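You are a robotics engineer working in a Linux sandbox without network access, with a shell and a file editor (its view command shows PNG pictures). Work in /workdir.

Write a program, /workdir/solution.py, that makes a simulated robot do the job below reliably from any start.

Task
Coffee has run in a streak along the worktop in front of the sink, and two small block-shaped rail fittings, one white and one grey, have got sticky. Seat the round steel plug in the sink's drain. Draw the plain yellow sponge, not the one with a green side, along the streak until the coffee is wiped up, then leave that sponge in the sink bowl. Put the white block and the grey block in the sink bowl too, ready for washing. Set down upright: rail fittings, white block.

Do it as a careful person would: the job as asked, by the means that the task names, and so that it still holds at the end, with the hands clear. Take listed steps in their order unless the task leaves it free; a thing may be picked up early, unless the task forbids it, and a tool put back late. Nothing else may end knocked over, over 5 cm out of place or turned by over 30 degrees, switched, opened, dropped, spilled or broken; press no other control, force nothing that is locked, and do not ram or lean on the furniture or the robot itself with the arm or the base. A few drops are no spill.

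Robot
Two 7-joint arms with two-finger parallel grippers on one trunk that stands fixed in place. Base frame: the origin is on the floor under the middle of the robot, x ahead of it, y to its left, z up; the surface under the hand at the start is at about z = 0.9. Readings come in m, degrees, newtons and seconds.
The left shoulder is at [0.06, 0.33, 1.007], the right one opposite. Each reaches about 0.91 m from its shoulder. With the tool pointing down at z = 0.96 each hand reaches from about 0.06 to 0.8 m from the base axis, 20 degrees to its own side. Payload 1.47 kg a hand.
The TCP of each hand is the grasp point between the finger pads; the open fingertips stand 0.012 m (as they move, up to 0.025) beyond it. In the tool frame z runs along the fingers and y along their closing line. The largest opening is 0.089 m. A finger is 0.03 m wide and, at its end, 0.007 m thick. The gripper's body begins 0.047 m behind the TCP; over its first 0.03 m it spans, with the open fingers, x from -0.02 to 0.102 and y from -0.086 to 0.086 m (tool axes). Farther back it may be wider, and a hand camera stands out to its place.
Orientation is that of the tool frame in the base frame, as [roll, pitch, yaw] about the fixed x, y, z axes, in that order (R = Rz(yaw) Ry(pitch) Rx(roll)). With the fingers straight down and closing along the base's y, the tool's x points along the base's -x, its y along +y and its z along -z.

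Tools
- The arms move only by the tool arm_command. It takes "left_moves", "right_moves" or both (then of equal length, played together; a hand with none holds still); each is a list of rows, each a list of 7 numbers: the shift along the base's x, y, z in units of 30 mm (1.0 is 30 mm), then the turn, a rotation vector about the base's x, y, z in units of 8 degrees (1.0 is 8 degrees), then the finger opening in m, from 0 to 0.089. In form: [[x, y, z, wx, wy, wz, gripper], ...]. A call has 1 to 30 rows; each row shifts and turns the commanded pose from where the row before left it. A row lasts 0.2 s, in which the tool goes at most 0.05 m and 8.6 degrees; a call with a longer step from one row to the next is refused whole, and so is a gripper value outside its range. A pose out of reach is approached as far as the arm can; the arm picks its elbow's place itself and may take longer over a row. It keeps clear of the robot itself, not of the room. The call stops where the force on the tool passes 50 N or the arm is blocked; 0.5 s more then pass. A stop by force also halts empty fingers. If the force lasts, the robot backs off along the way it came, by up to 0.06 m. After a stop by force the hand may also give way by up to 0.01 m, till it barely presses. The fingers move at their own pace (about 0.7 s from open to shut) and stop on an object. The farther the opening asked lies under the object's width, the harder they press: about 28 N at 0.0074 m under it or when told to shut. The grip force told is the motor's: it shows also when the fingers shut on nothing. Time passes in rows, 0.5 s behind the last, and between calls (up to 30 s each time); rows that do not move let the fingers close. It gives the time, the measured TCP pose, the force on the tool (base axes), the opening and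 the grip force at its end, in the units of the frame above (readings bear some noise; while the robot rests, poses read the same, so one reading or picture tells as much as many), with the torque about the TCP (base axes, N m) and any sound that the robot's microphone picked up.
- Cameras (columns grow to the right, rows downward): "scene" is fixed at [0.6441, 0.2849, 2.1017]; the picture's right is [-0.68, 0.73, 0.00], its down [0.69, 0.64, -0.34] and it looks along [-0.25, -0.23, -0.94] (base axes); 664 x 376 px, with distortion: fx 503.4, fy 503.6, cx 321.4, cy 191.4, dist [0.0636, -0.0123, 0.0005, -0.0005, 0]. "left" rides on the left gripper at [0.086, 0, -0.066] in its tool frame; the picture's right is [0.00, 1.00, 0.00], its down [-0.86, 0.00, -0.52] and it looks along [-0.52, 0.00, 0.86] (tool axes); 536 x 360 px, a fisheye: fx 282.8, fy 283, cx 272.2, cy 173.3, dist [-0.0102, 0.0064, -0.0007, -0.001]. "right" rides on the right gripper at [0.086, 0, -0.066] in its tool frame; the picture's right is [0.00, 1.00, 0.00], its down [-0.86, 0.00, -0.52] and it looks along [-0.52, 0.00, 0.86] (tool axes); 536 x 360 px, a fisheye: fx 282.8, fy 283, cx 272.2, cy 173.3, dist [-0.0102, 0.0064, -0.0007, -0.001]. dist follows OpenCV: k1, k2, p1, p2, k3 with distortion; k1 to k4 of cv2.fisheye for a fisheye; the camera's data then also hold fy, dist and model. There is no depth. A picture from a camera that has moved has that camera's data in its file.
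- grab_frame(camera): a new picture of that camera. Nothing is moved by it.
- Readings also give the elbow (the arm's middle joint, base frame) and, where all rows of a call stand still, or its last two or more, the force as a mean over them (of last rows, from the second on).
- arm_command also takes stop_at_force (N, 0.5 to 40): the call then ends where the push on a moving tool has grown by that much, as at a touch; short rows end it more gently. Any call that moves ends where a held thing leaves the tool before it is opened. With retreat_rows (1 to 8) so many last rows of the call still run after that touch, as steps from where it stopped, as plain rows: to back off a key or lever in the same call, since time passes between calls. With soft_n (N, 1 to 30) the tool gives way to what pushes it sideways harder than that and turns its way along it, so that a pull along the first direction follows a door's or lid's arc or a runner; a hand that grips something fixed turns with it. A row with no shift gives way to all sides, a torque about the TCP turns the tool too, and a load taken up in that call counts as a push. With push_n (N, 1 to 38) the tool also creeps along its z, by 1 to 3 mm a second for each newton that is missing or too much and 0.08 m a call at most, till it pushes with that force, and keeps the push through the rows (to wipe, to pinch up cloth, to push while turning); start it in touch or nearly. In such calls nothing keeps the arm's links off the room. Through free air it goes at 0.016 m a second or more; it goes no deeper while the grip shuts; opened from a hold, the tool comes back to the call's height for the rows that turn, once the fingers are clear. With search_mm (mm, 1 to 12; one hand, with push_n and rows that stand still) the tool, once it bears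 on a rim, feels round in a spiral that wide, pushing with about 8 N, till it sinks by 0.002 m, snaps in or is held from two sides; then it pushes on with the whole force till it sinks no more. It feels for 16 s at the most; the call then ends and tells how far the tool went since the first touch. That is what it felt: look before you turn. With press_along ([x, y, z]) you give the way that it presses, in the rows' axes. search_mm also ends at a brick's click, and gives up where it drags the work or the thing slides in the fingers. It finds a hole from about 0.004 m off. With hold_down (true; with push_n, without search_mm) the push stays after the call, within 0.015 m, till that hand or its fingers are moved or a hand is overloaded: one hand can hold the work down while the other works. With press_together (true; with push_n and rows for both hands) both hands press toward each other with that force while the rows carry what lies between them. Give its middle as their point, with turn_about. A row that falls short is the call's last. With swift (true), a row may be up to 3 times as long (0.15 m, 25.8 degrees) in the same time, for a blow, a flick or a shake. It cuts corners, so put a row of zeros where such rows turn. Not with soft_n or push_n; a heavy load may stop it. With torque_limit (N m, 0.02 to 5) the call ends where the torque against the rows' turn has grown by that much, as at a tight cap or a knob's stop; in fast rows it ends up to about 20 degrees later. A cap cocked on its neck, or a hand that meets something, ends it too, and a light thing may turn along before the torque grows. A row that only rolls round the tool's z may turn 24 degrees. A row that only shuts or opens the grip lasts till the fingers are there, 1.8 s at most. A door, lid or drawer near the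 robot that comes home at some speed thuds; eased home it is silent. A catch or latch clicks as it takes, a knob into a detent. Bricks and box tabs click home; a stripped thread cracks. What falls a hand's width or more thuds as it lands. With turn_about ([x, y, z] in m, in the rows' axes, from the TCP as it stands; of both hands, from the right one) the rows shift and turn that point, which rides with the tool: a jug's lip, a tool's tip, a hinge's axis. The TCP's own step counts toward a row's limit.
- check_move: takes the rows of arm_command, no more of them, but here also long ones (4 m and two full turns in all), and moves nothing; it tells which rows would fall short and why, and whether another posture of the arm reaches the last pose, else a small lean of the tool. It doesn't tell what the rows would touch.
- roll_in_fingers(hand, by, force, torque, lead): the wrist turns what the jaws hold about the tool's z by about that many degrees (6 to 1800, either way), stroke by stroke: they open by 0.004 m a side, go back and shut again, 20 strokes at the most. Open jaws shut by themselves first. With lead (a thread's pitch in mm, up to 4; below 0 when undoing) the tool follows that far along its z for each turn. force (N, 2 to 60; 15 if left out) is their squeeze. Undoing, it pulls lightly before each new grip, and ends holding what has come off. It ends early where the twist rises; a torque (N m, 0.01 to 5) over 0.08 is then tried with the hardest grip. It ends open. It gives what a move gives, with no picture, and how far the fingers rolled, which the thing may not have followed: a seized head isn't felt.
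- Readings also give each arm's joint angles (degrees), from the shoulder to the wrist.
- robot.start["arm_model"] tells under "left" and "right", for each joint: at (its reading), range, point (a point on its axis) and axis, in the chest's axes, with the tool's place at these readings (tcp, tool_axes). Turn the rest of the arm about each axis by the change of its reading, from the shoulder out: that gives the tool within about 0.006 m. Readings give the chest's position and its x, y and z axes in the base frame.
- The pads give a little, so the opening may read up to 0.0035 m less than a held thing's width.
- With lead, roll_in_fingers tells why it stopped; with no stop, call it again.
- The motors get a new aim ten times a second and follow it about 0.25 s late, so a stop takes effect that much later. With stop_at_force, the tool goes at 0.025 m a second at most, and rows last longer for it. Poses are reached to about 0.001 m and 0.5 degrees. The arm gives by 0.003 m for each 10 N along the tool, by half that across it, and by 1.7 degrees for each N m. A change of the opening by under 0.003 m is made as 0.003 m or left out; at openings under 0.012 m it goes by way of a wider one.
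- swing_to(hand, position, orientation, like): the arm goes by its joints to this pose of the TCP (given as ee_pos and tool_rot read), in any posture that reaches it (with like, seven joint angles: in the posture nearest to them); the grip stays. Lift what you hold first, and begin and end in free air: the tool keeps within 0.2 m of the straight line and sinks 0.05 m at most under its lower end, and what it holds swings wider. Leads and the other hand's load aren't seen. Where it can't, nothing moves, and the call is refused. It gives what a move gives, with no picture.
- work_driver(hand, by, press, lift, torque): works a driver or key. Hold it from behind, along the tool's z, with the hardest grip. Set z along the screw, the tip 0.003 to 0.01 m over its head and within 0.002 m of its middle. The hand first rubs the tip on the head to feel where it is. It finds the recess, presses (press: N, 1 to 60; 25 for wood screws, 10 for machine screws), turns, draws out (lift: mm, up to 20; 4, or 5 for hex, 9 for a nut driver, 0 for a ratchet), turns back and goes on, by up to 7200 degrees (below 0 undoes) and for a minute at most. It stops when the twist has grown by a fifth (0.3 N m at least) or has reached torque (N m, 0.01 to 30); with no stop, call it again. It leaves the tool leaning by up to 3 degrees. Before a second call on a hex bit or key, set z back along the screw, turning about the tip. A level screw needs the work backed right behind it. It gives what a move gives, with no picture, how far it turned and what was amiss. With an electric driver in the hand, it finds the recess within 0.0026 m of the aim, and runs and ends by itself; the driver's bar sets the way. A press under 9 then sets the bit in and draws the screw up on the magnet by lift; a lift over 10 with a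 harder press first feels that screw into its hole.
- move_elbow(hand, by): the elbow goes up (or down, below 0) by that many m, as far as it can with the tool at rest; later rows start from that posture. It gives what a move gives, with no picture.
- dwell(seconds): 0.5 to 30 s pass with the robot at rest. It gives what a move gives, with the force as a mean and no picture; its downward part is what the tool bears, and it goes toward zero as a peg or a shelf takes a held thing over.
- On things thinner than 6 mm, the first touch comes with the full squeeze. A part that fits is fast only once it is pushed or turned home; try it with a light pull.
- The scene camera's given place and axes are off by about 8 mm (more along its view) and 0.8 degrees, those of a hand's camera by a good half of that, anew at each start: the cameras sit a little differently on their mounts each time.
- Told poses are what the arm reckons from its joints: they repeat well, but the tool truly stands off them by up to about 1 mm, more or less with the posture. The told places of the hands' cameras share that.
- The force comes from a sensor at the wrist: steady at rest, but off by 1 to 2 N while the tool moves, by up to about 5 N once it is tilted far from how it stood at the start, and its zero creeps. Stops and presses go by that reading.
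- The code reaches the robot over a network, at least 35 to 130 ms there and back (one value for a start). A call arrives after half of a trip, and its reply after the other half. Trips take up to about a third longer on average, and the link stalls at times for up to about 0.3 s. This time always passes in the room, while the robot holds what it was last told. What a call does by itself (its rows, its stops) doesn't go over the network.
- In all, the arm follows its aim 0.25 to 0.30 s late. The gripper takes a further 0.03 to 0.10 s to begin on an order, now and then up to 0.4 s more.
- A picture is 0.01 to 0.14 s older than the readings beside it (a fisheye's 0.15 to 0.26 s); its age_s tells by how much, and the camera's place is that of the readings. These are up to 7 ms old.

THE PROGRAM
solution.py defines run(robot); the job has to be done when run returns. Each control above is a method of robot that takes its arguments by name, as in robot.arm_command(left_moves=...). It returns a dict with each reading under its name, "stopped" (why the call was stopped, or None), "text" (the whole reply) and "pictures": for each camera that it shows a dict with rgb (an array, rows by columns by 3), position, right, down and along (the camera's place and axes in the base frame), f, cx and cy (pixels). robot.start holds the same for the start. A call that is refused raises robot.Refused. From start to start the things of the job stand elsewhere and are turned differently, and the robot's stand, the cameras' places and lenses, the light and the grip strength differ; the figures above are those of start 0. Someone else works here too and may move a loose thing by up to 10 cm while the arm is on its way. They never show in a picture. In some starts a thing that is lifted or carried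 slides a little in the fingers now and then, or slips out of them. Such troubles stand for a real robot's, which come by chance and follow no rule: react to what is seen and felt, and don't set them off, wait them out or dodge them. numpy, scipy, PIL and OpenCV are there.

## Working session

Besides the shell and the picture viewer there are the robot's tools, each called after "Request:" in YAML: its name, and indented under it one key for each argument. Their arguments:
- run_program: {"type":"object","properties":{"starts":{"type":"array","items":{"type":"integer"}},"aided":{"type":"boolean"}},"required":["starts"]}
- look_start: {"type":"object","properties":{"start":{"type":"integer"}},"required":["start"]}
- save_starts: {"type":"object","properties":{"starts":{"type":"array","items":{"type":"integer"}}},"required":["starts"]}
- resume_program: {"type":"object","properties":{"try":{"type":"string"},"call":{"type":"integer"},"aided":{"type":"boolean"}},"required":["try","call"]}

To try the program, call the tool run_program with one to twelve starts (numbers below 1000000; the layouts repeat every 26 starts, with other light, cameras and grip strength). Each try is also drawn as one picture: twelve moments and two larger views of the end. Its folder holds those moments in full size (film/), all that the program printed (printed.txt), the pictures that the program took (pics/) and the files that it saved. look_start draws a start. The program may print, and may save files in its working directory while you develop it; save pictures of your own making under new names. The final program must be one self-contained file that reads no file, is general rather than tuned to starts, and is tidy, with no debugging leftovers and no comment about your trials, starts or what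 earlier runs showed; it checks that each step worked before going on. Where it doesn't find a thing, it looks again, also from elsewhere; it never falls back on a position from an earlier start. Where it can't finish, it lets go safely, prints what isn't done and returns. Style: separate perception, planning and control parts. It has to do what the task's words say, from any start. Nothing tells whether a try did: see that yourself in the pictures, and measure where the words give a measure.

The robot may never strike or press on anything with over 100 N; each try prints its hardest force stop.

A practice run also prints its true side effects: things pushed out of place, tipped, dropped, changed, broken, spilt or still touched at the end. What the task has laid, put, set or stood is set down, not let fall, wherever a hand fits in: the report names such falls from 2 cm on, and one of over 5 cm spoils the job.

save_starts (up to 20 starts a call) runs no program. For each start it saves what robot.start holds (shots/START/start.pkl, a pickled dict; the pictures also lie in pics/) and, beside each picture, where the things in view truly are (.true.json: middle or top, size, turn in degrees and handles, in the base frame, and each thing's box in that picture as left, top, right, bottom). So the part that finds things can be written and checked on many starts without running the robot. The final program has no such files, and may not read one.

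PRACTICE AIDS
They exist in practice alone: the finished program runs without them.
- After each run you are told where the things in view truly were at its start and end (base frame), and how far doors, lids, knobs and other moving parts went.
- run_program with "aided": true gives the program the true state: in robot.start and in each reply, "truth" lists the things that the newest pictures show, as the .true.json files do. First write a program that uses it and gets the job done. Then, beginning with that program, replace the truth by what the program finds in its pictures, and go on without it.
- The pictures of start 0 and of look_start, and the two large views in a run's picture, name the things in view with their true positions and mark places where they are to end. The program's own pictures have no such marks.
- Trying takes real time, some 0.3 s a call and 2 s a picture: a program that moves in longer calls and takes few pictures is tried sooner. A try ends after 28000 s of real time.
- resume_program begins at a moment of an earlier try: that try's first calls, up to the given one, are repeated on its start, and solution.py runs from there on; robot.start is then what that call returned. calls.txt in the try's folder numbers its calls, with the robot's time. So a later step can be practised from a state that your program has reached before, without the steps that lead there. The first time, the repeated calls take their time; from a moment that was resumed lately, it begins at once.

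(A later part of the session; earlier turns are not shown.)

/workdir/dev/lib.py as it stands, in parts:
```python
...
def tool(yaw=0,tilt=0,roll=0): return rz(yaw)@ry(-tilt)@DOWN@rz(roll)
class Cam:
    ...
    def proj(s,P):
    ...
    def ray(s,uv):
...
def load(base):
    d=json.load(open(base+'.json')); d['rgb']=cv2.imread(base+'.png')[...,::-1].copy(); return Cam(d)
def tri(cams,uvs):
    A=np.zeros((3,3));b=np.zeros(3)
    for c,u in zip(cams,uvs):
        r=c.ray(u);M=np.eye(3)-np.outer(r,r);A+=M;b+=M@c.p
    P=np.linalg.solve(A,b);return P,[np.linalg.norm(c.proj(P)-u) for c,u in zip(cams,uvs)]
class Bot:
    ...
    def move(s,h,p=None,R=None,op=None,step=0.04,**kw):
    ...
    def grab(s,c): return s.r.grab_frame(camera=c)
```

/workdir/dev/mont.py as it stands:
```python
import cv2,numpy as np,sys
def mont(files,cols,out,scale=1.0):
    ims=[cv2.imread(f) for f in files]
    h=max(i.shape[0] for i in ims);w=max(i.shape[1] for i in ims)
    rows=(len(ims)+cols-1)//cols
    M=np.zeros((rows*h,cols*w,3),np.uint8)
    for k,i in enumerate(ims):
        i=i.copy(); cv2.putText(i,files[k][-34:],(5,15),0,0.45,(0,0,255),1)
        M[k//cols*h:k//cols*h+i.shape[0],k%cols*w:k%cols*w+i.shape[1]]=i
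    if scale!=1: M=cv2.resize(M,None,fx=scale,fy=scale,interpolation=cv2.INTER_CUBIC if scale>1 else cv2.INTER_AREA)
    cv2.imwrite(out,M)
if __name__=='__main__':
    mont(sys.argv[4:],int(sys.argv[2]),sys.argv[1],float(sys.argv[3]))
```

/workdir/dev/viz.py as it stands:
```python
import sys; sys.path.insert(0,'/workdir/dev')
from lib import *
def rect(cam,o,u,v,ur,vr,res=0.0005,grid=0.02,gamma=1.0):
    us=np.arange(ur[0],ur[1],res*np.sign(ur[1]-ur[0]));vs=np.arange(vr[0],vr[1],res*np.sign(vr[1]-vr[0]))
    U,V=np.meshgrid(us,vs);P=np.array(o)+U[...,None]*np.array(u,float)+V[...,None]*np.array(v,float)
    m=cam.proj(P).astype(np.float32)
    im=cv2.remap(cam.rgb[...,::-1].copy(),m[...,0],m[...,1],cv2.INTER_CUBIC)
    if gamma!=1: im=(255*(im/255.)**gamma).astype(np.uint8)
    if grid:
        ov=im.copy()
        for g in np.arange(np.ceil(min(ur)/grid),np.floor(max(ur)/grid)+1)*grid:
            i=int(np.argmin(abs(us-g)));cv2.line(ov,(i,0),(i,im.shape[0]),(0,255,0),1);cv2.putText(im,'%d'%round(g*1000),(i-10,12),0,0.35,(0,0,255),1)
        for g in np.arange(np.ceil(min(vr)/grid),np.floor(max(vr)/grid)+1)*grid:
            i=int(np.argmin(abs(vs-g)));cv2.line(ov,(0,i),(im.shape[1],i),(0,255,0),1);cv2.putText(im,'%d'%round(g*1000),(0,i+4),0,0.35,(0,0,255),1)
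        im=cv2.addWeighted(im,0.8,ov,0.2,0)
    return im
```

View /workdir/dev/m1.png

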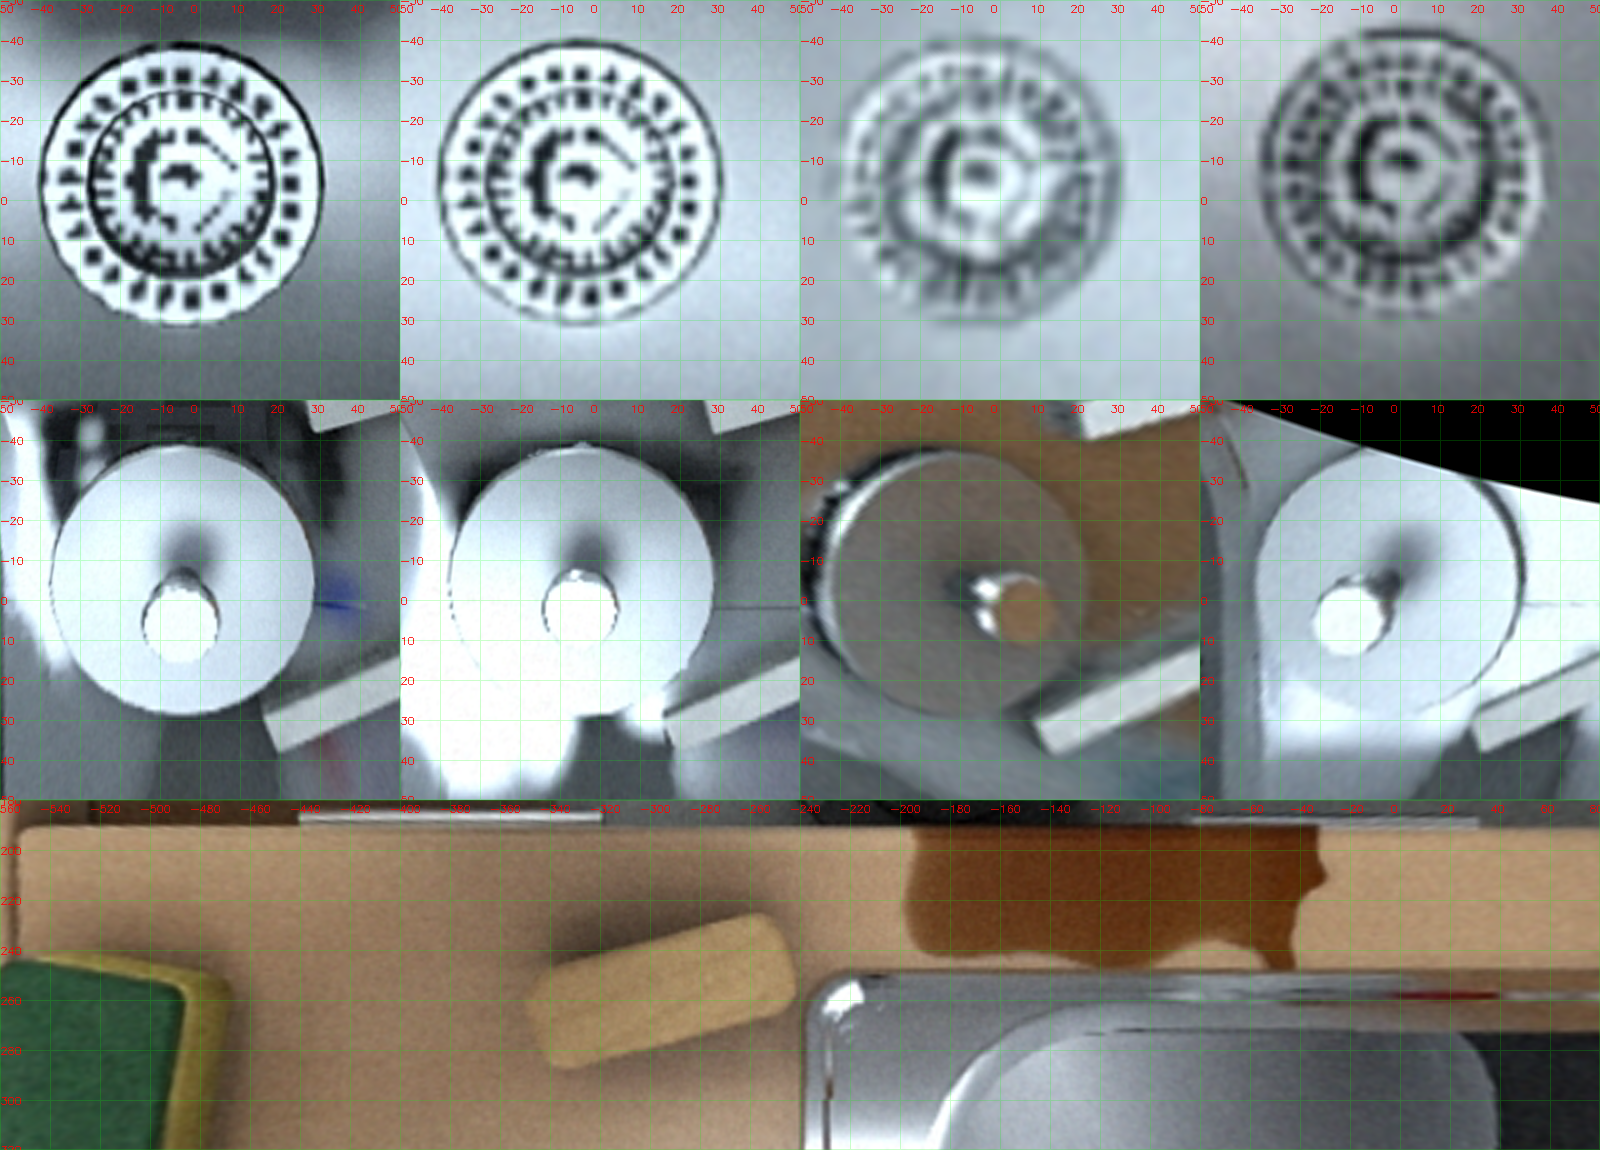

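```bash
cd /workdir; cat > dev/cal.py <<'E'
from viz import *
from scipy.optimize import least_squares
from scipy.ndimage import map_coordinates, gaussian_filter
import copy,glob
def gray(c): return cv2.cvtColor(c.rgb,cv2.COLOR_RGB2GRAY).astype(np.float32)
def samp(g,uv): return map_coordinates(g,[uv[...,1],uv[...,0]],order=3,mode='nearest')
def corr(c,m):
    c2=copy.copy(c); c2.p=c.p+c.R@m[:3]; c2.R=c.R@Rot.from_rotvec(m[3:6]).as_matrix(); return c2
def drain_fit(c,P):
    g=gray(c);P=np.array(P,float)
    a=np.linspace(0,2*np.pi,72,endpoint=False);dirs=np.stack([np.cos(a),np.sin(a),0*a],1)
    # coarse
    best=None
    off=np.arange(-0.014,0.0141,0.001);O=np.stack(np.meshgrid(off,off,[0]),-1).reshape(-1,3)
    def ring(r): return samp(g,c.proj(P+O[:,None]+dirs*r)).mean(1)
    sc=ring(0.032)+ring(0.038)-2*ring(0.035)+ring(0.032)-ring(0.0275)+ring(0.032)-ring(0.0225)
    P=P+O[np.argmax(sc)];r0=0.035
    for w in (0.003,0.002):
        rs=r0+np.arange(-w,w+1e-6,0.0001)
        f=lambda d:samp(g,c.proj(P+dirs[:,None]*(rs+d)[None,:,None]))
        v=np.minimum(f(-0.002),f(0.002))-f(0)
        r=rs[np.argmax(v,1)]
        s=least_squares(lambda x:(x[0]*dirs[:,0]+x[1]*dirs[:,1]+x[2]-r)*1000,[0,0,r0],loss='soft_l1',f_scale=0.3)
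        P=P+[s.x[0],s.x[1],0];r0=s.x[2]
    return P,r0,np.median(abs(s.fun))
if __name__=='__main__':
    D='runs/004_start25/pics/';T=np.array([0.485,-0.001,0.754])
    obs=[]
    for f in sorted(glob.glob(D+'*left.png')):
        c=load(f[:-4]);uv=c.proj(T)
        if not(30<uv[0]<500 and 30<uv[1]<330): continue
        P,r,e=drain_fit(c,T);print(f[-12:],np.round((P-T)*1000,1),round(r*1000,2),round(e,2),np.round(uv),round(np.linalg.norm(c.p-T),2))
        if e<0.42: obs.append((c,c.proj(P)))
    def res(x): return np.concatenate([(corr(c,x).proj(T+x[6:])-uv)/0.4 for c,uv in obs]+[x[:3]/0.005,x[3:6]/0.008,x[6:]/0.0005])
    s=least_squares(res,np.zeros(9),loss='soft_l1',x_scale=0.001);print(np.round(s.x*1000,2),np.round(s.fun*0.4,1));print(np.round(np.sqrt(np.diag(np.linalg.inv(s.jac.T@s.jac)))*1000,2))
    np.save('dev/m004.npy',s.x[:6])
E
python3 dev/cal.py
```

```text
000_left.png [-3.1 -7.6  0. ] 35.73 0.39 [162. 159.] 0.56
014_left.png [-4.7 -7.8  0. ] 35.41 0.27 [190. 117.] 0.7
018_left.png [-5.5 -7.8  0. ] 35.5 0.38 [185. 108.] 0.69
021_left.png [-5.3 -7.8  0. ] 35.52 0.46 [185. 108.] 0.69
024_left.png [-5.5 -7.4  0. ] 35.61 0.31 [185. 108.] 0.69
028_left.png [-3.7 -8.8  0. ] 36.5 0.61 [125. 120.] 0.74
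032_left.png [-6.1 -3.4  0. ] 35.18 0.92 [130. 165.] 0.81
035_left.png [-12.8  -8.1   0. ] 34.71 1.49 [104. 140.] 0.69
039_left.png [-1.5 -7.2  0. ] 36.82 0.7 [70. 61.] 0.55
042_left.png [-2.6 -6.2  0. ] 35.78 0.54 [125.  35.] 0.46
053_left.png [-3.3 -6.   0. ] 35.43 0.21 [210. 158.] 0.46
056_left.png [-2.  -7.2  0. ] 36.27 0.58 [112. 193.] 0.43
060_left.png [-1.9 -6.7  0. ] 36.3 0.91 [106. 216.] 0.42
063_left.png [-1.8 -7.4  0. ] 36.31 0.59 [119. 186.] 0.44
067_left.png [-4.4 -5.1  0. ] 35.05 0.1 [273. 117.] 0.33
070_left.png [-3.4 -4.8  0. ] 35.25 0.2 [271. 158.] 0.18
074_left.png [-4.4 -5.2  0. ] 35.09 0.1 [272. 116.] 0.33
[ 4.24  2.1   6.19 -2.53  1.92  2.91 -0.04 -0.03  0.04] [ 0.  -0.2  0.1 -0.1  0.1  0.2 -0.   0.3 -0.2 -0.2 -0.   0.   0.1  0.1
 -0.  -0.   0.3  0.2  0.5 -0.1  0.1  0.1 -0.  -0.   0. ]
[0.67 0.72 2.17 2.1  1.81 3.73 0.5  0.5  0.5 ]
```

```bash
cd /workdir; cat > dev/t.py <<'E'
from cal import *
D='runs/004_start25/pics/';m=np.load('dev/m004.npy')
C=lambda n:corr(load(D+n+'_left'),m)
print('hub',tri([C('046'),C('049'),C('042'),C('014')],[(257.5,235.8),(245.8,234.2),(218.3,232.5),(240,245)]))
print('tip',tri([C('014'),C('028')],[(167.5,290.8),(35,257.5)]))
print('riser',tri([C('046'),C('049'),C('042'),C('014'),C('039')],[(276,333),(250,333),(250,333),(261,333),(177,333)]))
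for n,uv in (('046',(276,300)),('049',(250,300)),('042',(250,300)),('039',(178,300)),('014',(263,300))):
    c=C(n);r=c.ray(uv);print(n,c.p,r[:2]/np.linalg.norm(r[:2]), 'y at x=.70,.72',[c.p[1]+r[1]*(x-c.p[0])/r[0] for x in(.70,.72)])
E
python3 dev/t.py
```

```text
hub (array([0.66333286, 0.14285704, 1.00157702]), [np.float64(1.4083298991667113), np.float64(0.3315800761562005), np.float64(1.659722793908218), np.float64(0.9419796535962699)])
tip (array([0.56150504, 0.07096744, 1.18765932]), [np.float64(0.7571881219276297), np.float64(0.7267950368209442)])
riser (array([0.71162377, 0.18888447, 1.16025715]), [np.float64(0.8890748791571006), np.float64(2.2493094381819403), np.float64(4.062838413988795), np.float64(3.11071069357604), np.float64(4.33950110828865)])
046 [0.26335495 0.0180265  1.08491876] [0.93416054 0.35685304] y at x=.70,.72 [np.float64(0.18482664530560083), np.float64(0.19246672476211857)]
049 [ 0.34484542 -0.11890191  1.08471914] [0.76210549 0.64745287] y at x=.70,.72 [np.float64(0.18282253305346619), np.float64(0.1998136944398748)]
042 [0.25841481 0.22374262 1.0839228 ] [ 0.99710878 -0.07598741] y at x=.70,.72 [np.float64(0.1900904109013224), np.float64(0.1885662560368581)]
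039 [0.22812034 0.35353464 1.08532666] [ 0.94785112 -0.31871344] y at x=.70,.72 [np.float64(0.19486585435752757), np.float64(0.18814088604839183)]
014 [0.26919963 0.20354028 1.38278106] [ 0.99928716 -0.03775142] y at x=.70,.72 [np.float64(0.1872653518723978), np.float64(0.1865097847830396)]
```

```bash
cd /workdir; cat > dev/e1.py <<'E'
def run(robot):
    b=Bot(robot)
    r=robot.check_move(left_moves=[[8,3,-4,0,0,0,0.05],[5,0,0,0,0,0,0.05]]); print(r)
    def v(h,p,R):
        b.move(h,p,R); b.move(h); b.grab(h)
    b.move('left',[0.3,0.3,1.2],tool())
    v('right',[0.46,-0.03,1.0],tool())
    v('right',[0.47,-0.02,0.88],tool(50))
    v('right',[0.45,-0.06,1.0],tool(60,10))
    v('right',[0.52,-0.10,1.15],tool(60,55))
    v('right',[0.62,-0.14,1.2],tool(80,50))
    v('right',[0.45,-0.16,1.2],tool(45,60))
    b.move('right',[0.3,-0.3,1.2],tool())
    v('left',[0.46,0.0,1.0],tool())
    v('left',[0.47,0.0,0.88],tool(40))
    v('left',[0.42,0.1,1.05],tool(0,0))
    v('left',[0.42,0.22,1.2],tool(-10,65))
    v('left',[0.42,0.35,1.25],tool(-35,65))
    v('left',[0.52,0.25,1.28],tool(0,40))
    v('left',[0.6,0.27,1.25],tool(0,25))
    b.move('left',[0.42,0.22,1.25],tool(0,25))
    r=robot.swing_to(hand='left',position=[0.35,0.15,1.15],orientation=[180,0,180],like=[20,0,20,100,0,90,-140]);print(r['text'])
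E
cat dev/lib.py dev/e1.py > solution.py
```

```text
(no output)
```

Request:
run_program:
  starts: [25]

```text
start 25: the program ran to its end; ended at 48 s after 44 calls; force stops 0; side effects: scourer was pushed out of place; picture: runs/005_start25/film.png
truly, at the start (base frame, m): sink plug middle [0.345, 0.228, 0.912], turned -90.0 degrees; sink drain top [0.485, -0.001, 0.754], turned -90.0 degrees; yellow sponge middle [0.44, -0.29, 0.916]; sink bowl top [0.485, -0.001, 0.754], turned -90.0 degrees; rail bracket middle [0.439, 0.234, 0.926], turned 163.0 degrees; rail end block middle [0.737, 0.336, 0.927], turned 57.0 degrees; lid middle [0.538, 0.344, 1.153], turned -76.0 degrees; white edging strip middle [0.288, 0.317, 0.906], turned -75.0 degrees; white edging strip middle [0.335, 0.358, 0.906], turned -66.0 degrees; ironing water bottle middle [0.538, 0.344, 1.031], turned -76.0 degrees; nail brush middle [0.26, -0.29, 0.917], turned -75.0 degrees; limescale spray trigger middle [0.495, 0.472, 1.129], turned to -0.0 degrees (shut 0.0, open 24.0); limescale spray middle [0.5, 0.436, 1.036], turned -82.0 degrees; white edging strip middle [0.366, 0.421, 0.906], turned -66.0 degrees; degreaser spray trigger middle [0.631, 0.327, 1.099], turned to -0.0 degrees (shut 0.0, open 24.0); degreaser spray middle [0.635, 0.358, 1.018], turned 82.0 degrees
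truly, at the end (base frame, m): sink plug middle [0.345, 0.228, 0.912], turned -90.0 degrees; sink drain top [0.485, -0.001, 0.754], turned -90.0 degrees; yellow sponge middle [0.44, -0.29, 0.916]; sink bowl top [0.485, -0.001, 0.754], turned -90.0 degrees; rail bracket middle [0.439, 0.234, 0.926], turned 163.0 degrees; rail end block middle [0.737, 0.336, 0.927], turned 57.0 degrees; lid middle [0.538, 0.344, 1.153], turned -76.0 degrees; nail brush middle [0.26, -0.29, 0.917], turned -75.0 degrees; white edging strip middle [0.288, 0.317, 0.906], turned -75.0 degrees; ironing water bottle middle [0.538, 0.344, 1.031], turned -76.0 degrees; sponge middle [0.339, -0.409, 0.917]; white edging strip middle [0.335, 0.358, 0.906], turned -66.0 degrees; degreaser spray trigger middle [0.631, 0.327, 1.099], turned to -0.0 degrees (shut 0.0, open 24.0); sink tap lever middle [0.668, 0.151, 0.992], turned to -0.0 degrees (shut 0.0, open 60.0); limescale spray middle [0.5, 0.436, 1.036], turned -82.0 degrees; white edging strip middle [0.366, 0.421, 0.906], turned -66.0 degrees
truly, parts that move: limescale spray trigger turns from 0 (shut) to 24 (open) degrees: -0 at the start, -0 to -0 on the way, -0 at the end; degreaser spray trigger turns from 0 (shut) to 24 (open) degrees: -0 at the start, -0 to -0 on the way, -0 at the end; crank washer crank turns from 0 (shut) to 360 (open) degrees: 0 at the start, 0 to 0 on the way, 0 at the end; sink tap lever turns from 0 (shut) to 60 (open) degrees: -0 at the start, -0 to -0 on the way, -0 at the end
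 0.0889 0.0 None []
left -> [0.42 0.1  1.05] at [0.4196 0.0996 1.0507] rot err 0.3 J [76.8, -13.8, -39.4, 114.1, -9.0, 76.5, -139.9] F [-0.1, -0.3, 0.1] op 0.0889 0.1 None []
left -> [0.4196 0.0996 1.0507] at [0.4196 0.0996 1.0504] rot err 0.3 J [76.8, -13.6, -39.4, 114.0, -8.9, 76.7, -139.8] F [0.4, -0.2, 0.0] op 0.0889 0.0 None []
left -> [0.42 0.22 1.2 ] at [0.4195 0.22   1.1994] rot err 0.2 J [54.0, -65.4, -21.0, 150.9, -67.1, 43.1, -124.9] F [0.1, 0.1, -0.1] op 0.0889 0.0 None []
left -> [0.4195 0.22   1.1994] at [0.4197 0.2201 1.1993] rot err 0.1 J [54.0, -65.4, -21.0, 150.9, -67.0, 43.1, -124.9] F [0.2, 0.1, -0.1] op 0.0889 0.0 None []
left -> [0.42 0.35 1.25] at [0.4199 0.3506 1.251 ] rot err 0.6 J [71.3, -92.4, -35.7, 135.4, -51.8, 61.7, -175.4] F [0.3, -0.1, 0.3] op 0.0889 0.0 None []
left -> [0.4199 0.3506 1.251 ] at [0.4201 0.3503 1.2509] rot err 0.4 J [71.1, -92.1, -35.6, 135.5, -51.9, 61.7, -175.1] F [0.2, -0.1, 0.2] op 0.0889 0.1 None []
left -> [0.52 0.25 1.28] at [0.5202 0.2503 1.2797] rot err 0.4 J [74.9, -35.4, -36.4, 103.3, -45.1, 73.6, -142.1] F [0.5, 0.1, 0.1] op 0.0889 0.0 None []
left -> [0.5202 0.2503 1.2797] at [0.5202 0.2504 1.2797] rot err 0.0 J [74.9, -35.4, -36.4, 103.3, -45.1, 73.6, -142.1] F [0.5, 0.0, 0.1] op 0.0889 0.1 None []
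left -> [0.6  0.27 1.25] at [0.5998 0.2696 1.2508] rot err 0.2 J [104.0, -14.6, -81.2, 78.5, -23.2, 79.8, -160.4] F [0.7, 0.5, 0.1] op 0.0889 0.0 None []
left -> [0.5998 0.2696 1.2508] at [0.5999 0.2693 1.2503] rot err 0.0 J [103.9, -14.7, -81.0, 78.7, -23.3, 79.7, -160.4] F [0.4, -0.2, 0.2] op 0.0889 0.0 None []
left -> [0.42 0.22 1.25] at [0.4199 0.2208 1.2498] rot err 0.2 J [75.4, -38.3, -27.2, 104.6, -35.8, 91.9, -135.9] F [0.3, 0.0, 0.2] op 0.0889 0.1 None []
time: 48.3
left_ee_pos: [0.35, 0.1499, 1.1498]
left_tool_rot: [-179.9, 0.0, -180.0]
left_force: [0.2, 0.1, 0.2]
left_torque: [-0.01, 0.02, 0.0]
left_opening: 0.0889
left_finger_force: 0.0
left_joint angles: [27.8, -24.1, 2.8, 110.1, 1.2, 93.9, -149.5]
left_elbow: [-0.004, 0.3608, 1.296]
right_ee_pos: [0.3002, -0.2992, 1.2002]
right_tool_rot: [179.8, 0.0, 180.0]
right_force: [-0.1, -0.1, -0.1]
right_torque: [0.0, -0.01, 0.0]
right_opening: 0.0889
right_finger_force: 0.1
right_joint angles: [-69.7, 66.3, 152.1, 104.6, -35.8, 132.9, -107.9]
right_elbow: [0.1701, -0.5562, 1.1671]
chest position: [0.0, -0.0001, 1.007]
chest axes: [[1.0, 0.0, 0.0], [0.0, 1.0, 0.0], [0.0, 0.0, 1.0]]
hardest press of base, trunk or arm so far: 41 N
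stops so far: 2
```

```bash
cd /workdir; head -1 runs/005_start25/printed.txt; sed -n 3,16p runs/005_start25/printed.txt | sed 's/F \[[^]]*\]//' | cut -c1-260 | awk 'NR%2==0 || /stop|block/'; python3 dev/mont.py dev/m1.png 3 1.0 $(ls runs/005_start25/pics/*right.png | tail -3) $(ls runs/005_start25/pics/*left.png | tail -4) runs/005_start25/film/0[45]*; ls runs/005_start25/pics/*png | xargs -n1 basename | tr '\n' ' '
```

```text
{'stopped': None, 'text': 'every row is in reach', 'every row is in reach': '', 'pictures': {}}
right -> [ 0.4603 -0.0296  1.    ] at [ 0.46   -0.0298  1.0001] rot err 0.1 J [63.5, 5.2, -27.7, 106.0, 2.5, 69.3, -145.0]  op 0.0889 0.0 None []
right -> [ 0.4698 -0.0195  0.8806] at [ 0.4697 -0.0197  0.8801] rot err 0.2 J [-15.2, 24.3, 57.6, 113.5, -24.9, 55.6, -175.3]  op 0.0889 0.1 None []
right -> [ 0.4499 -0.0604  0.9999] at [ 0.4501 -0.0605  0.9996] rot err 0.2 J [-57.0, 41.8, 107.1, 118.7, -41.1, 69.4, -175.4]  op 0.0889 0.0 None []
right -> [ 0.5193 -0.0998  1.1506] at [ 0.5206 -0.0997  1.1504] rot err 0.1 J [-69.4, 75.4, 120.2, 125.0, -63.7, 50.2, -175.6]  op 0.0889 0.1 None []
right -> [ 0.62 -0.14  1.2 ] at [ 0.5253 -0.107   1.1987] rot err 18.7 J [-41.0, 99.5, 143.2, 116.2, -88.8, 89.4, -175.4]  op 0.0889 0.0 stopped in row 2 (right hand): the arm was blocked; the commanded pose is now the measured one []
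right -> [ 0.5253 -0.107   1.1987] at [ 0.5268 -0.1079  1.1978] rot err 0.5 J [-40.9, 99.5, 143.1, 115.9, -88.6, 89.5, -175.3]  op 0.0889 0.0 None []
right -> [ 0.45 -0.16  1.2 ] at [ 0.5107 -0.1153  1.2003] rot err 16.2 J [-44.4, 99.9, 143.1, 120.7, -88.5, 87.7, -170.4]  op 0.0889 0.0 stopped in row 3 (right hand): the arm was blocked; the commanded pose is now the measured one []
right -> [ 0.5107 -0.1153  1.2003] at [ 0.5112 -0.1159  1.2003] rot err 0.1 J [-44.5, 99.9, 143.2, 120.6, -88.5, 87.7, -170.4]  op 0.0889 0.0 None []
left -> [0.46 0.   1.  ] at [4.5990e-01 4.0000e-04 1.0001e+00] rot err 0.1 J [70.5, 9.7, -33.6, 101.4, 5.7, 70.5, -144.7]  op 0.0889 0.0 None []
000_left.png 000_right.png 000_scene.png 005_right.png 009_right.png 012_right.png 016_right.png 019_right.png 023_right.png 028_left.png 031_left.png 035_left.png 038_left.png 042_left.png 046_left.png 049_left.png 
```

View /workdir/dev/m1.png

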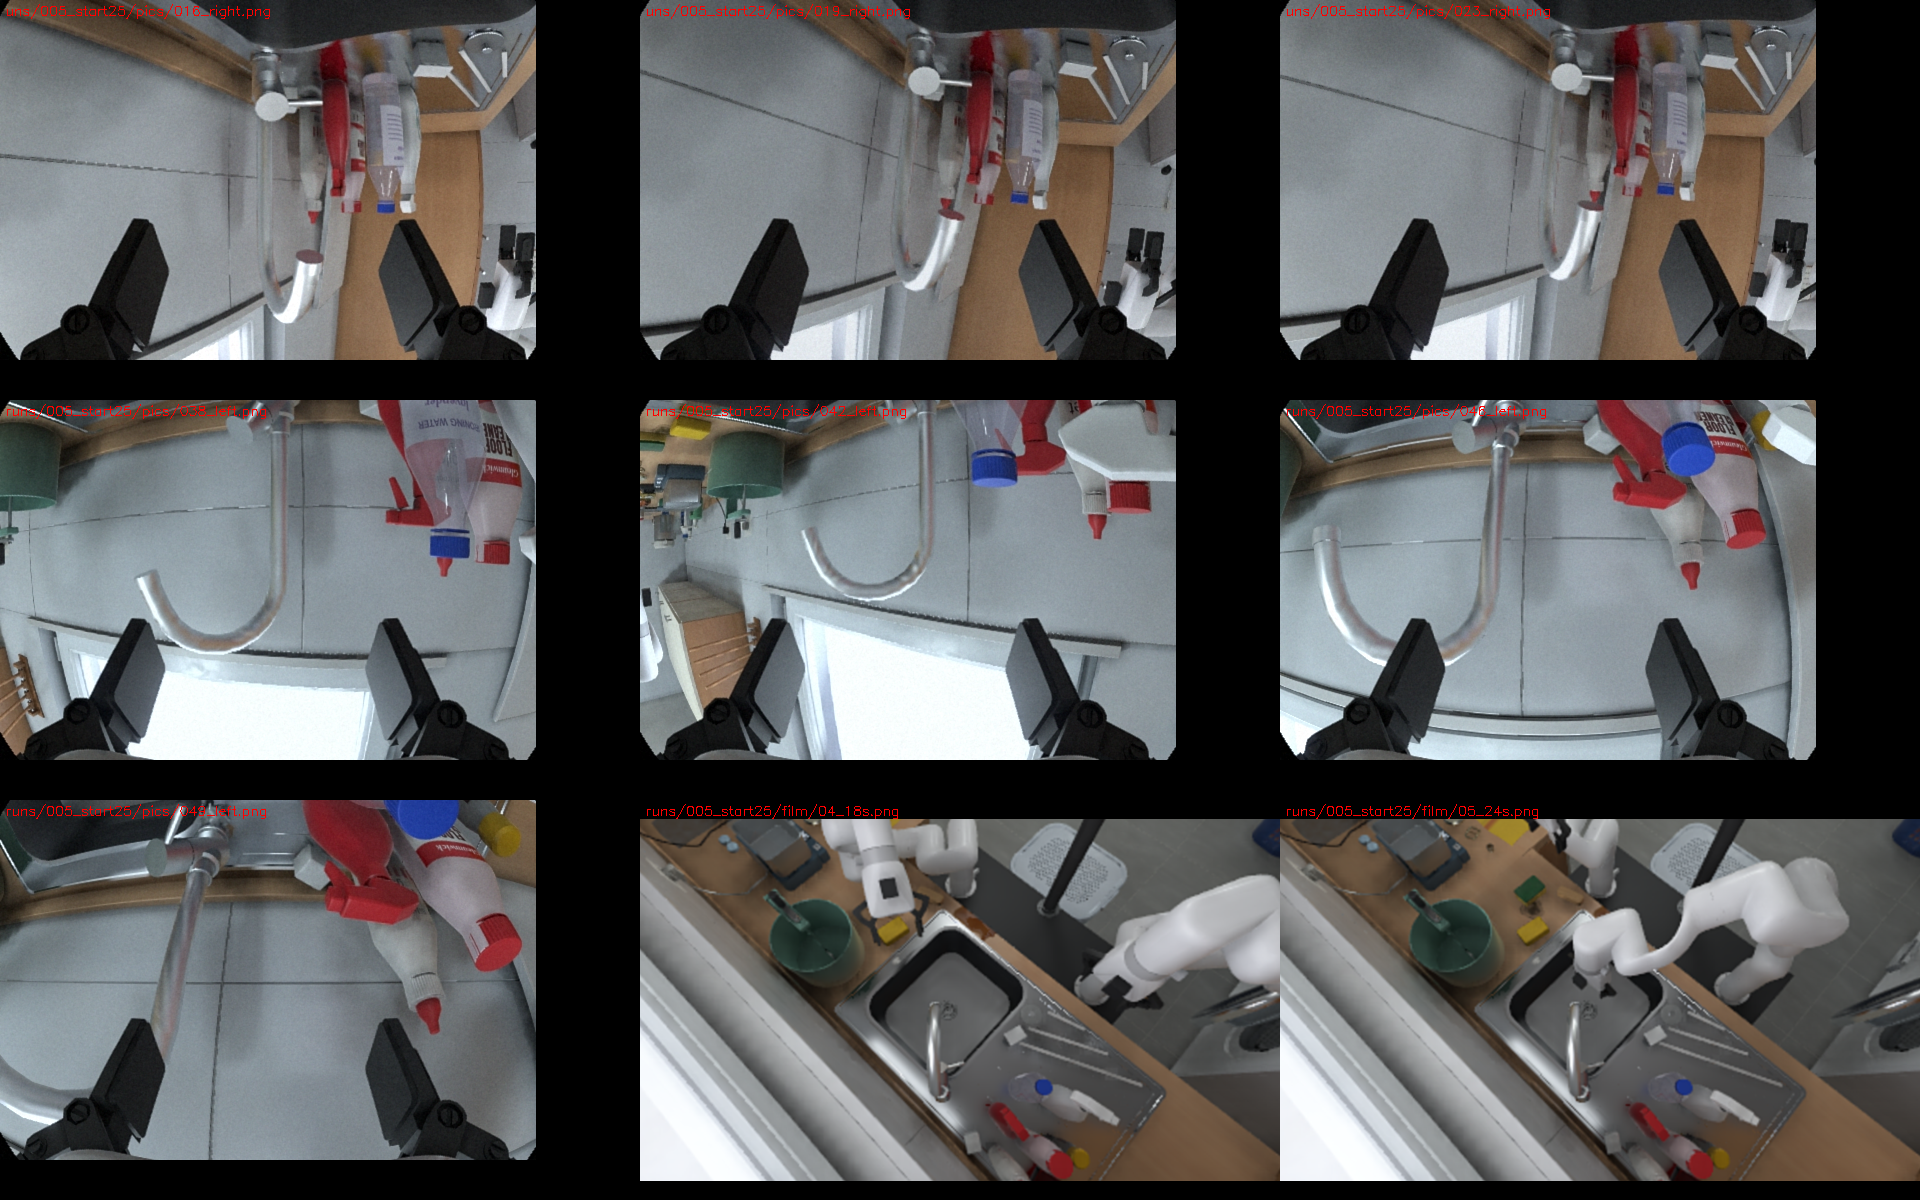

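```bash
cd /workdir; cat > dev/t.py <<'E'
from cal import *
m=np.load('dev/m004.npy')
C4=lambda n:corr(load('runs/004_start25/pics/'+n+'_left'),m)
C5=lambda n:corr(load('runs/005_start25/pics/'+n+'_left'),m)
T=np.array([0.485,-0.001,0.754])
for n in('028','031','035'): print(drain_fit(C5(n),T))
print('toilet tip',tri([C5('038'),C5('042'),C5('046'),C5('049')],[(444,175),(457,138),(413,189),(435,233)]))
print('floor cap',tri([C5('046'),C5('049'),C4('028')],[(466,133),(498,148),((1049-643)/1.2,(795-432)/1.2)]))
print('yellow cap',tri([C5('049'),C4('032')],[(500,36),((1711-1286)/1.2,(698-432)/1.2)]))
print('tip',tri([C5('038'),C5('042'),C5('046')],[(147,174),(169,130),(47,131)]))
u=np.array([-0.1475,-0.117,0]);u/=np.linalg.norm(u)
a=rect(C5('038'),[0.709,0.188,0],u,[0,0,1],(-0.04,0.22),(1.32,0.89),res=0.0006)
b=rect(C4('042'),[0.709,0.188,0],u,[0,0,1],(-0.04,0.22),(1.32,0.89),res=0.0006)
c=rect(C4('049'),[0.709,0.188,0],[u[1],-u[0],0],[0,0,1],(-0.06,0.1),(1.32,0.89),res=0.0006)
d=rect(C5('049'),[0,0,0.904],[0,1,0],[1,0,0],(0.1,0.5),(0.45,0.88),res=0.0006)
h=min(i.shape[0] for i in (a,b,c,d))
cv2.imwrite('dev/m1.png',np.hstack([i[:h] for i in (a,b,c,d)]))
E
python3 dev/t.py
```

```text
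(array([ 0.48497001, -0.00121051,  0.754     ]), np.float64(0.0346575728872553), np.float64(0.10093377829606398))
(array([ 0.48445679, -0.00153601,  0.754     ]), np.float64(0.03449411886912964), np.float64(0.10782709659786296))
(array([ 0.48508582, -0.0009535 ,  0.754     ]), np.float64(0.03491252421009865), np.float64(0.1113745441224355))
toilet tip (array([0.71528375, 0.42071855, 1.19400044]), [np.float64(0.6740353596701958), np.float64(0.5578341565090855), np.float64(0.5032931203598199), np.float64(0.4200901850385561)])
floor cap (array([0.63312113, 0.45413739, 1.15855153]), [np.float64(1.12839753963897), np.float64(1.3454914372477227), np.float64(1.7682498945048075)])
yellow cap (array([0.58983771, 0.51607861, 1.04160795]), [np.float64(2.7843032869665487), np.float64(1.9558907910762888)])
tip (array([0.57640381, 0.0670865 , 1.18372345]), [np.float64(0.7231397291434095), np.float64(1.0743068834628196), np.float64(1.111859097653006)])
```

View /workdir/dev/m1.png

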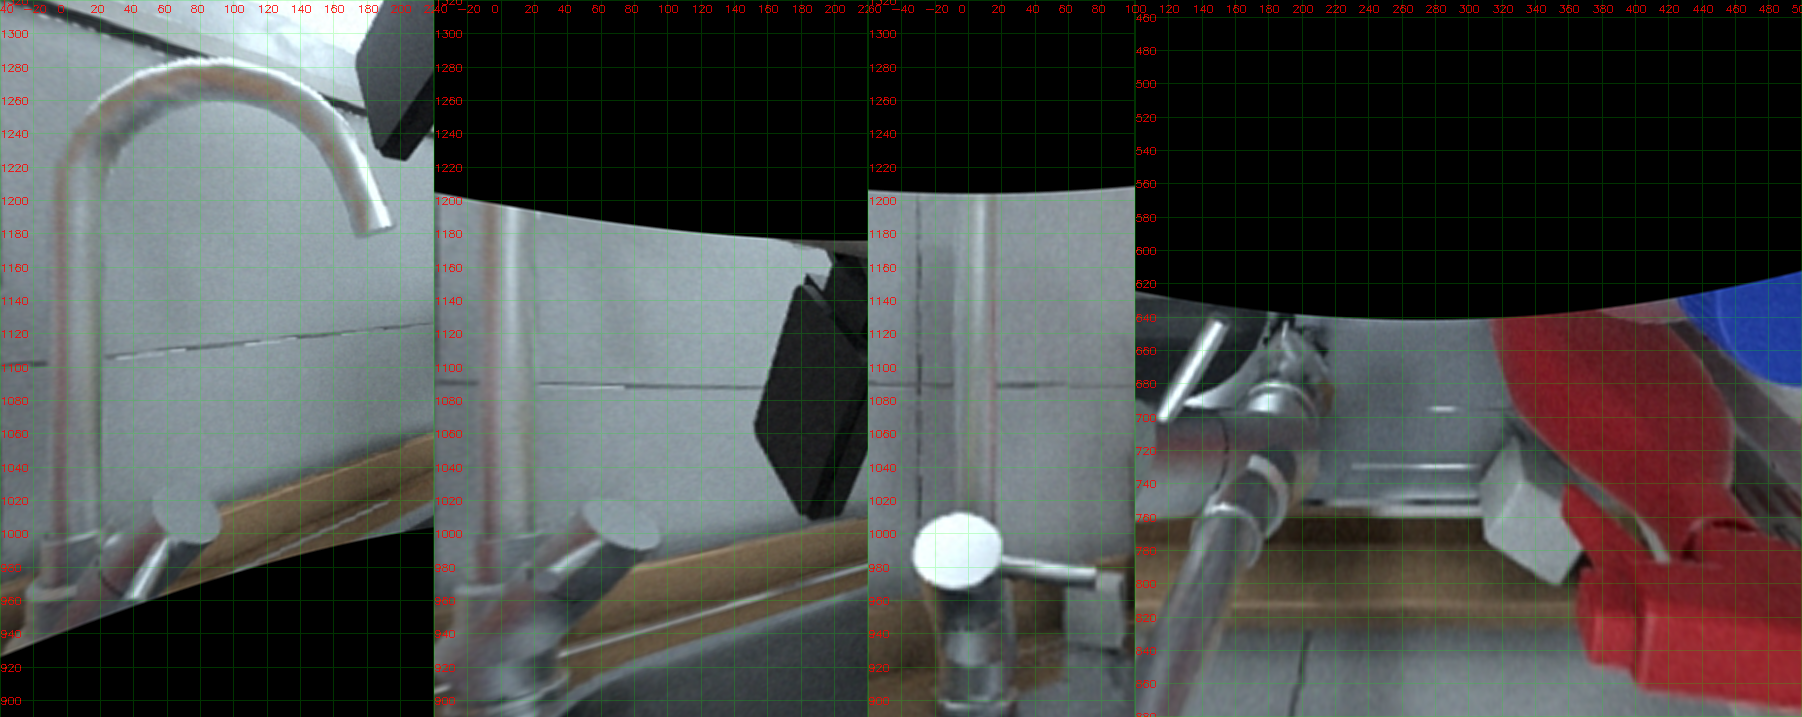

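```bash
cd /workdir; cat > dev/kin.py <<'E'
import sys; sys.path.insert(0,'/workdir/dev')
from lib import *
import pickle
class Arm:
    def __init__(s,m,chest=np.array([0,0,1.007])):
        s.q0=np.radians(m['at']);s.lim=np.radians(m['range']);s.pt=np.array(m['point'])+chest
        s.ax=np.array(m['axis']);s.ax/=np.linalg.norm(s.ax,axis=1,keepdims=True)
        s.tcp=np.array(m['tcp'])+chest;u,_,v=np.linalg.svd(np.array(m['tool_axes']).T);s.R0=u@v
        s.K=[np.array([[0,-a[2],a[1]],[a[2],0,-a[0]],[-a[1],a[0],0]]) for a in s.ax]
    def fk(s,q):
        R=np.eye(3);t=np.zeros(3);P=[];A=[]
        for i in range(7):
            P.append(R@s.pt[i]+t);A.append(R@s.ax[i]);d=q[i]-s.q0[i]
            Ri=np.eye(3)+np.sin(d)*s.K[i]+(1-np.cos(d))*s.K[i]@s.K[i]
            t=t+R@(s.pt[i]-Ri@s.pt[i]);R=R@Ri
        return R@s.tcp+t,R@s.R0,np.array(P),np.array(A)
    def jac(s,q):
        p,R,P,A=s.fk(q);return p,R,np.vstack([np.cross(A,p-P).T,A.T])
if __name__=='__main__':
    import re
    d=pickle.load(open('shots/25/start.pkl','rb'))
    from scipy.spatial.transform import Slerp
    for run in('003','004','005'):
      q={h:np.radians(d[h+'_joint angles']) for h in('left','right')}
      for l in open(f'runs/{run}_start25/printed.txt'):
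        m=re.match(r'(left|right) -> .* J (\[[^\]]*\])',l)
        if not m: continue
        h=m[1];arm=Arm(d['arm_model'][h]);q1=np.radians(json.loads(m[2]))
        p0,R0,_,_=arm.fk(q[h]);p1,R1,_,_=arm.fk(q1);w=Rot.from_matrix(R1@R0.T).as_rotvec()
        x=q[h].copy();N=40
        for k in range(1,N+1):
            for it in range(2):
                p,R,J=arm.jac(x);e=np.r_[p0+(p1-p0)*k/N-p,Rot.from_matrix(Rot.from_rotvec(w*k/N).as_matrix()@R0@R.T).as_rotvec()]
                x=x+np.linalg.pinv(J)@e
        if abs(q1-q[h]).max()>0.02 and abs(q1[6])<3.03 and abs(q[h][6])<3.03: print(run,h,np.round(np.degrees(q1-q[h])),'err',np.round(np.degrees(x-q1),1)[:4])
        q[h]=q1
E
python3 dev/kin.py
```

```text
003 left [  3.  18.   2. -29.   7.  13.   1.] err [ 0.8 -0.1 -0.5 -0. ]
003 right [ -2.   4.  -1. -33.  -0.  29.  -7.] err [ 1.2 -0.2 -0.6 -0. ]
003 left [-10.   1.   6.  -0.   3.  -1.  42.] err [ 1.2 -0.1 -0.8 -0. ]
003 left [-7.  1.  4.  0.  2. -0. 43.] err [-1.5  0.1  1.   0. ]
003 left [-9.  1.  6.  0.  2. -0. 43.] err [ 1.1 -0.  -0.8 -0. ]
003 left [  7.  -1.  -5.   0.  -2.  -0. -43.] err [ 1.  -0.1 -0.7 -0. ]
003 left [ 17.  -2. -11.  -0.  -5.   1. -85.] err [-0.4  0.1  0.3  0. ]
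004 right [ 1. -0. -1.  3. 10.  8.  2.] err [ 0.5 -0.1 -0.3  0. ]
004 right [ -6. -15.  -2.   8.  -8.   7.  -5.] err [ 0.5 -0.1 -0.2 -0. ]
004 right [  3.  10. -15. -11.  -5.  -1. -13.] err [-1.2  0.5  0.7  0. ]
004 right [ -7. -20.  19.   2.  -6.   7.   7.] err [ 0. -0. -0. -0.]
004 left [  2.  28.  -8. -54.   9.  27. -12.] err [ 1.4 -0.2 -1.  -0. ]
004 left [-29.  31. -17. -37.  32.  16. -22.] err [-0.7 -0.7  3.4  0.6]
004 left [-3.  2.  0. -3.  3.  2.  0.] err [ 0.5 -0.6  1.3  1. ]
004 left [ 12. -26.  -4.  -5.  -1. -14.  20.] err [-0.1 -0.1  0.   0. ]
004 left [ 11. -47.  -1. -25.  12.  -6.  30.] err [ 0.4  0.1 -0.3 -0. ]
004 left [ -5. -40.  -8. -38.  22.   7.   4.] err [-0.5  0.1  0.6 -0. ]
004 left [  1.  44.  -7.  30.   6.  -2. -48.] err [-0.2 -0.1  0.2  0. ]
004 left [-15.  19.  -4.  24. -14.  -7.  -6.] err [ 0.5  0.3 -0.3 -0. ]
004 left [-0.  2. -1.  5. -2. -3.  2.] err [-0.6 -0.5  0.4  0.1]
004 left [ 1. -2.  3. -8.  3.  6. -2.] err [ 0.6  0.4 -0.3 -0.1]
004 left [ 21. -66. -23. -38.  50.  -9. -23.] err [-1.   0.8  1.5  0.1]
004 left [-12. -16.  12.   7.  15. -16. -12.] err [-0.5  0.4  0.7  0.1]
004 left [ 12.  15. -12.  -8. -15.  17.  12.] err [ 0.6 -0.5 -0.9 -0. ]
005 left [-4. -7.  1. -8. -3. 14. -6.] err [ 0.4 -0.1 -0.1 -0. ]
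005 right [ -0.  30.  -4.  -3.  12. -24.  -6.] err [ 1.3  0.1 -1.3 -0. ]
005 right [-25. -34.   9. -16.  53.  45.  63.] err [ 0.5  0.2  0.1 -0.1]
005 left [  8.  56.  -9.  -8.  25. -43.  -2.] err [ 2.5  0.3 -2.8 -0. ]
005 left [  3.  10.  -4.   9.   9. -16.  33.] err [-1.2 -0.3  1.4  0. ]
005 left [  4. -34.  -2.   3. -24.  23. -28.] err [-1.5  0.3  1.2  0. ]
005 left [-23. -52.  18.  37. -58. -34.  15.] err [ 0.3 -0.1 -0.1 -0. ]
005 left [ 29.  21. -45. -25.  22.   6. -18.] err [-2.   2.8 -0.9  0.2]
005 left [-29. -24.  54.  26. -12.  12.  24.] err [ 1.4 -0.4 -0.5 -0.1]
```

```bash
cd /workdir; cat > dev/t.py <<'E'
from cal import *
m=np.load('dev/m004.npy')
C4=lambda n:corr(load('runs/004_start25/pics/'+n+'_left'),m)
C5=lambda n:corr(load('runs/005_start25/pics/'+n+'_left'),m)
def face(c,p,w=0.07,u=None):
    p=np.array([p[0],p[1],0.904]);d=p-c.p
    if u is None: u=np.array([-d[1],d[0],0]);u/=np.linalg.norm(u)
    return rect(c,p,u,[0,0,1],(-w,w),(0.3,-0.01),res=0.0005)
a=np.radians(98);u1=[np.cos(a),np.sin(a),0];a=np.radians(82);u2=[np.cos(a),np.sin(a),0]
ims=[face(C4('035'),(0.5,0.436),0.08,u1),face(C4('032'),(0.5,0.436),0.08,u1),face(C4('039'),(0.538,0.344),0.05),face(C4('049'),(0.635,0.358),0.06),face(C5('046'),(0.635,0.358),0.08,u2),face(C4('049'),(0.715,0.42),0.06),face(C5('049'),(0.715,0.42),0.06)]
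cv2.imwrite('dev/m1.png',np.hstack(ims))
E
python3 dev/t.py
```

```text
(no output)
```

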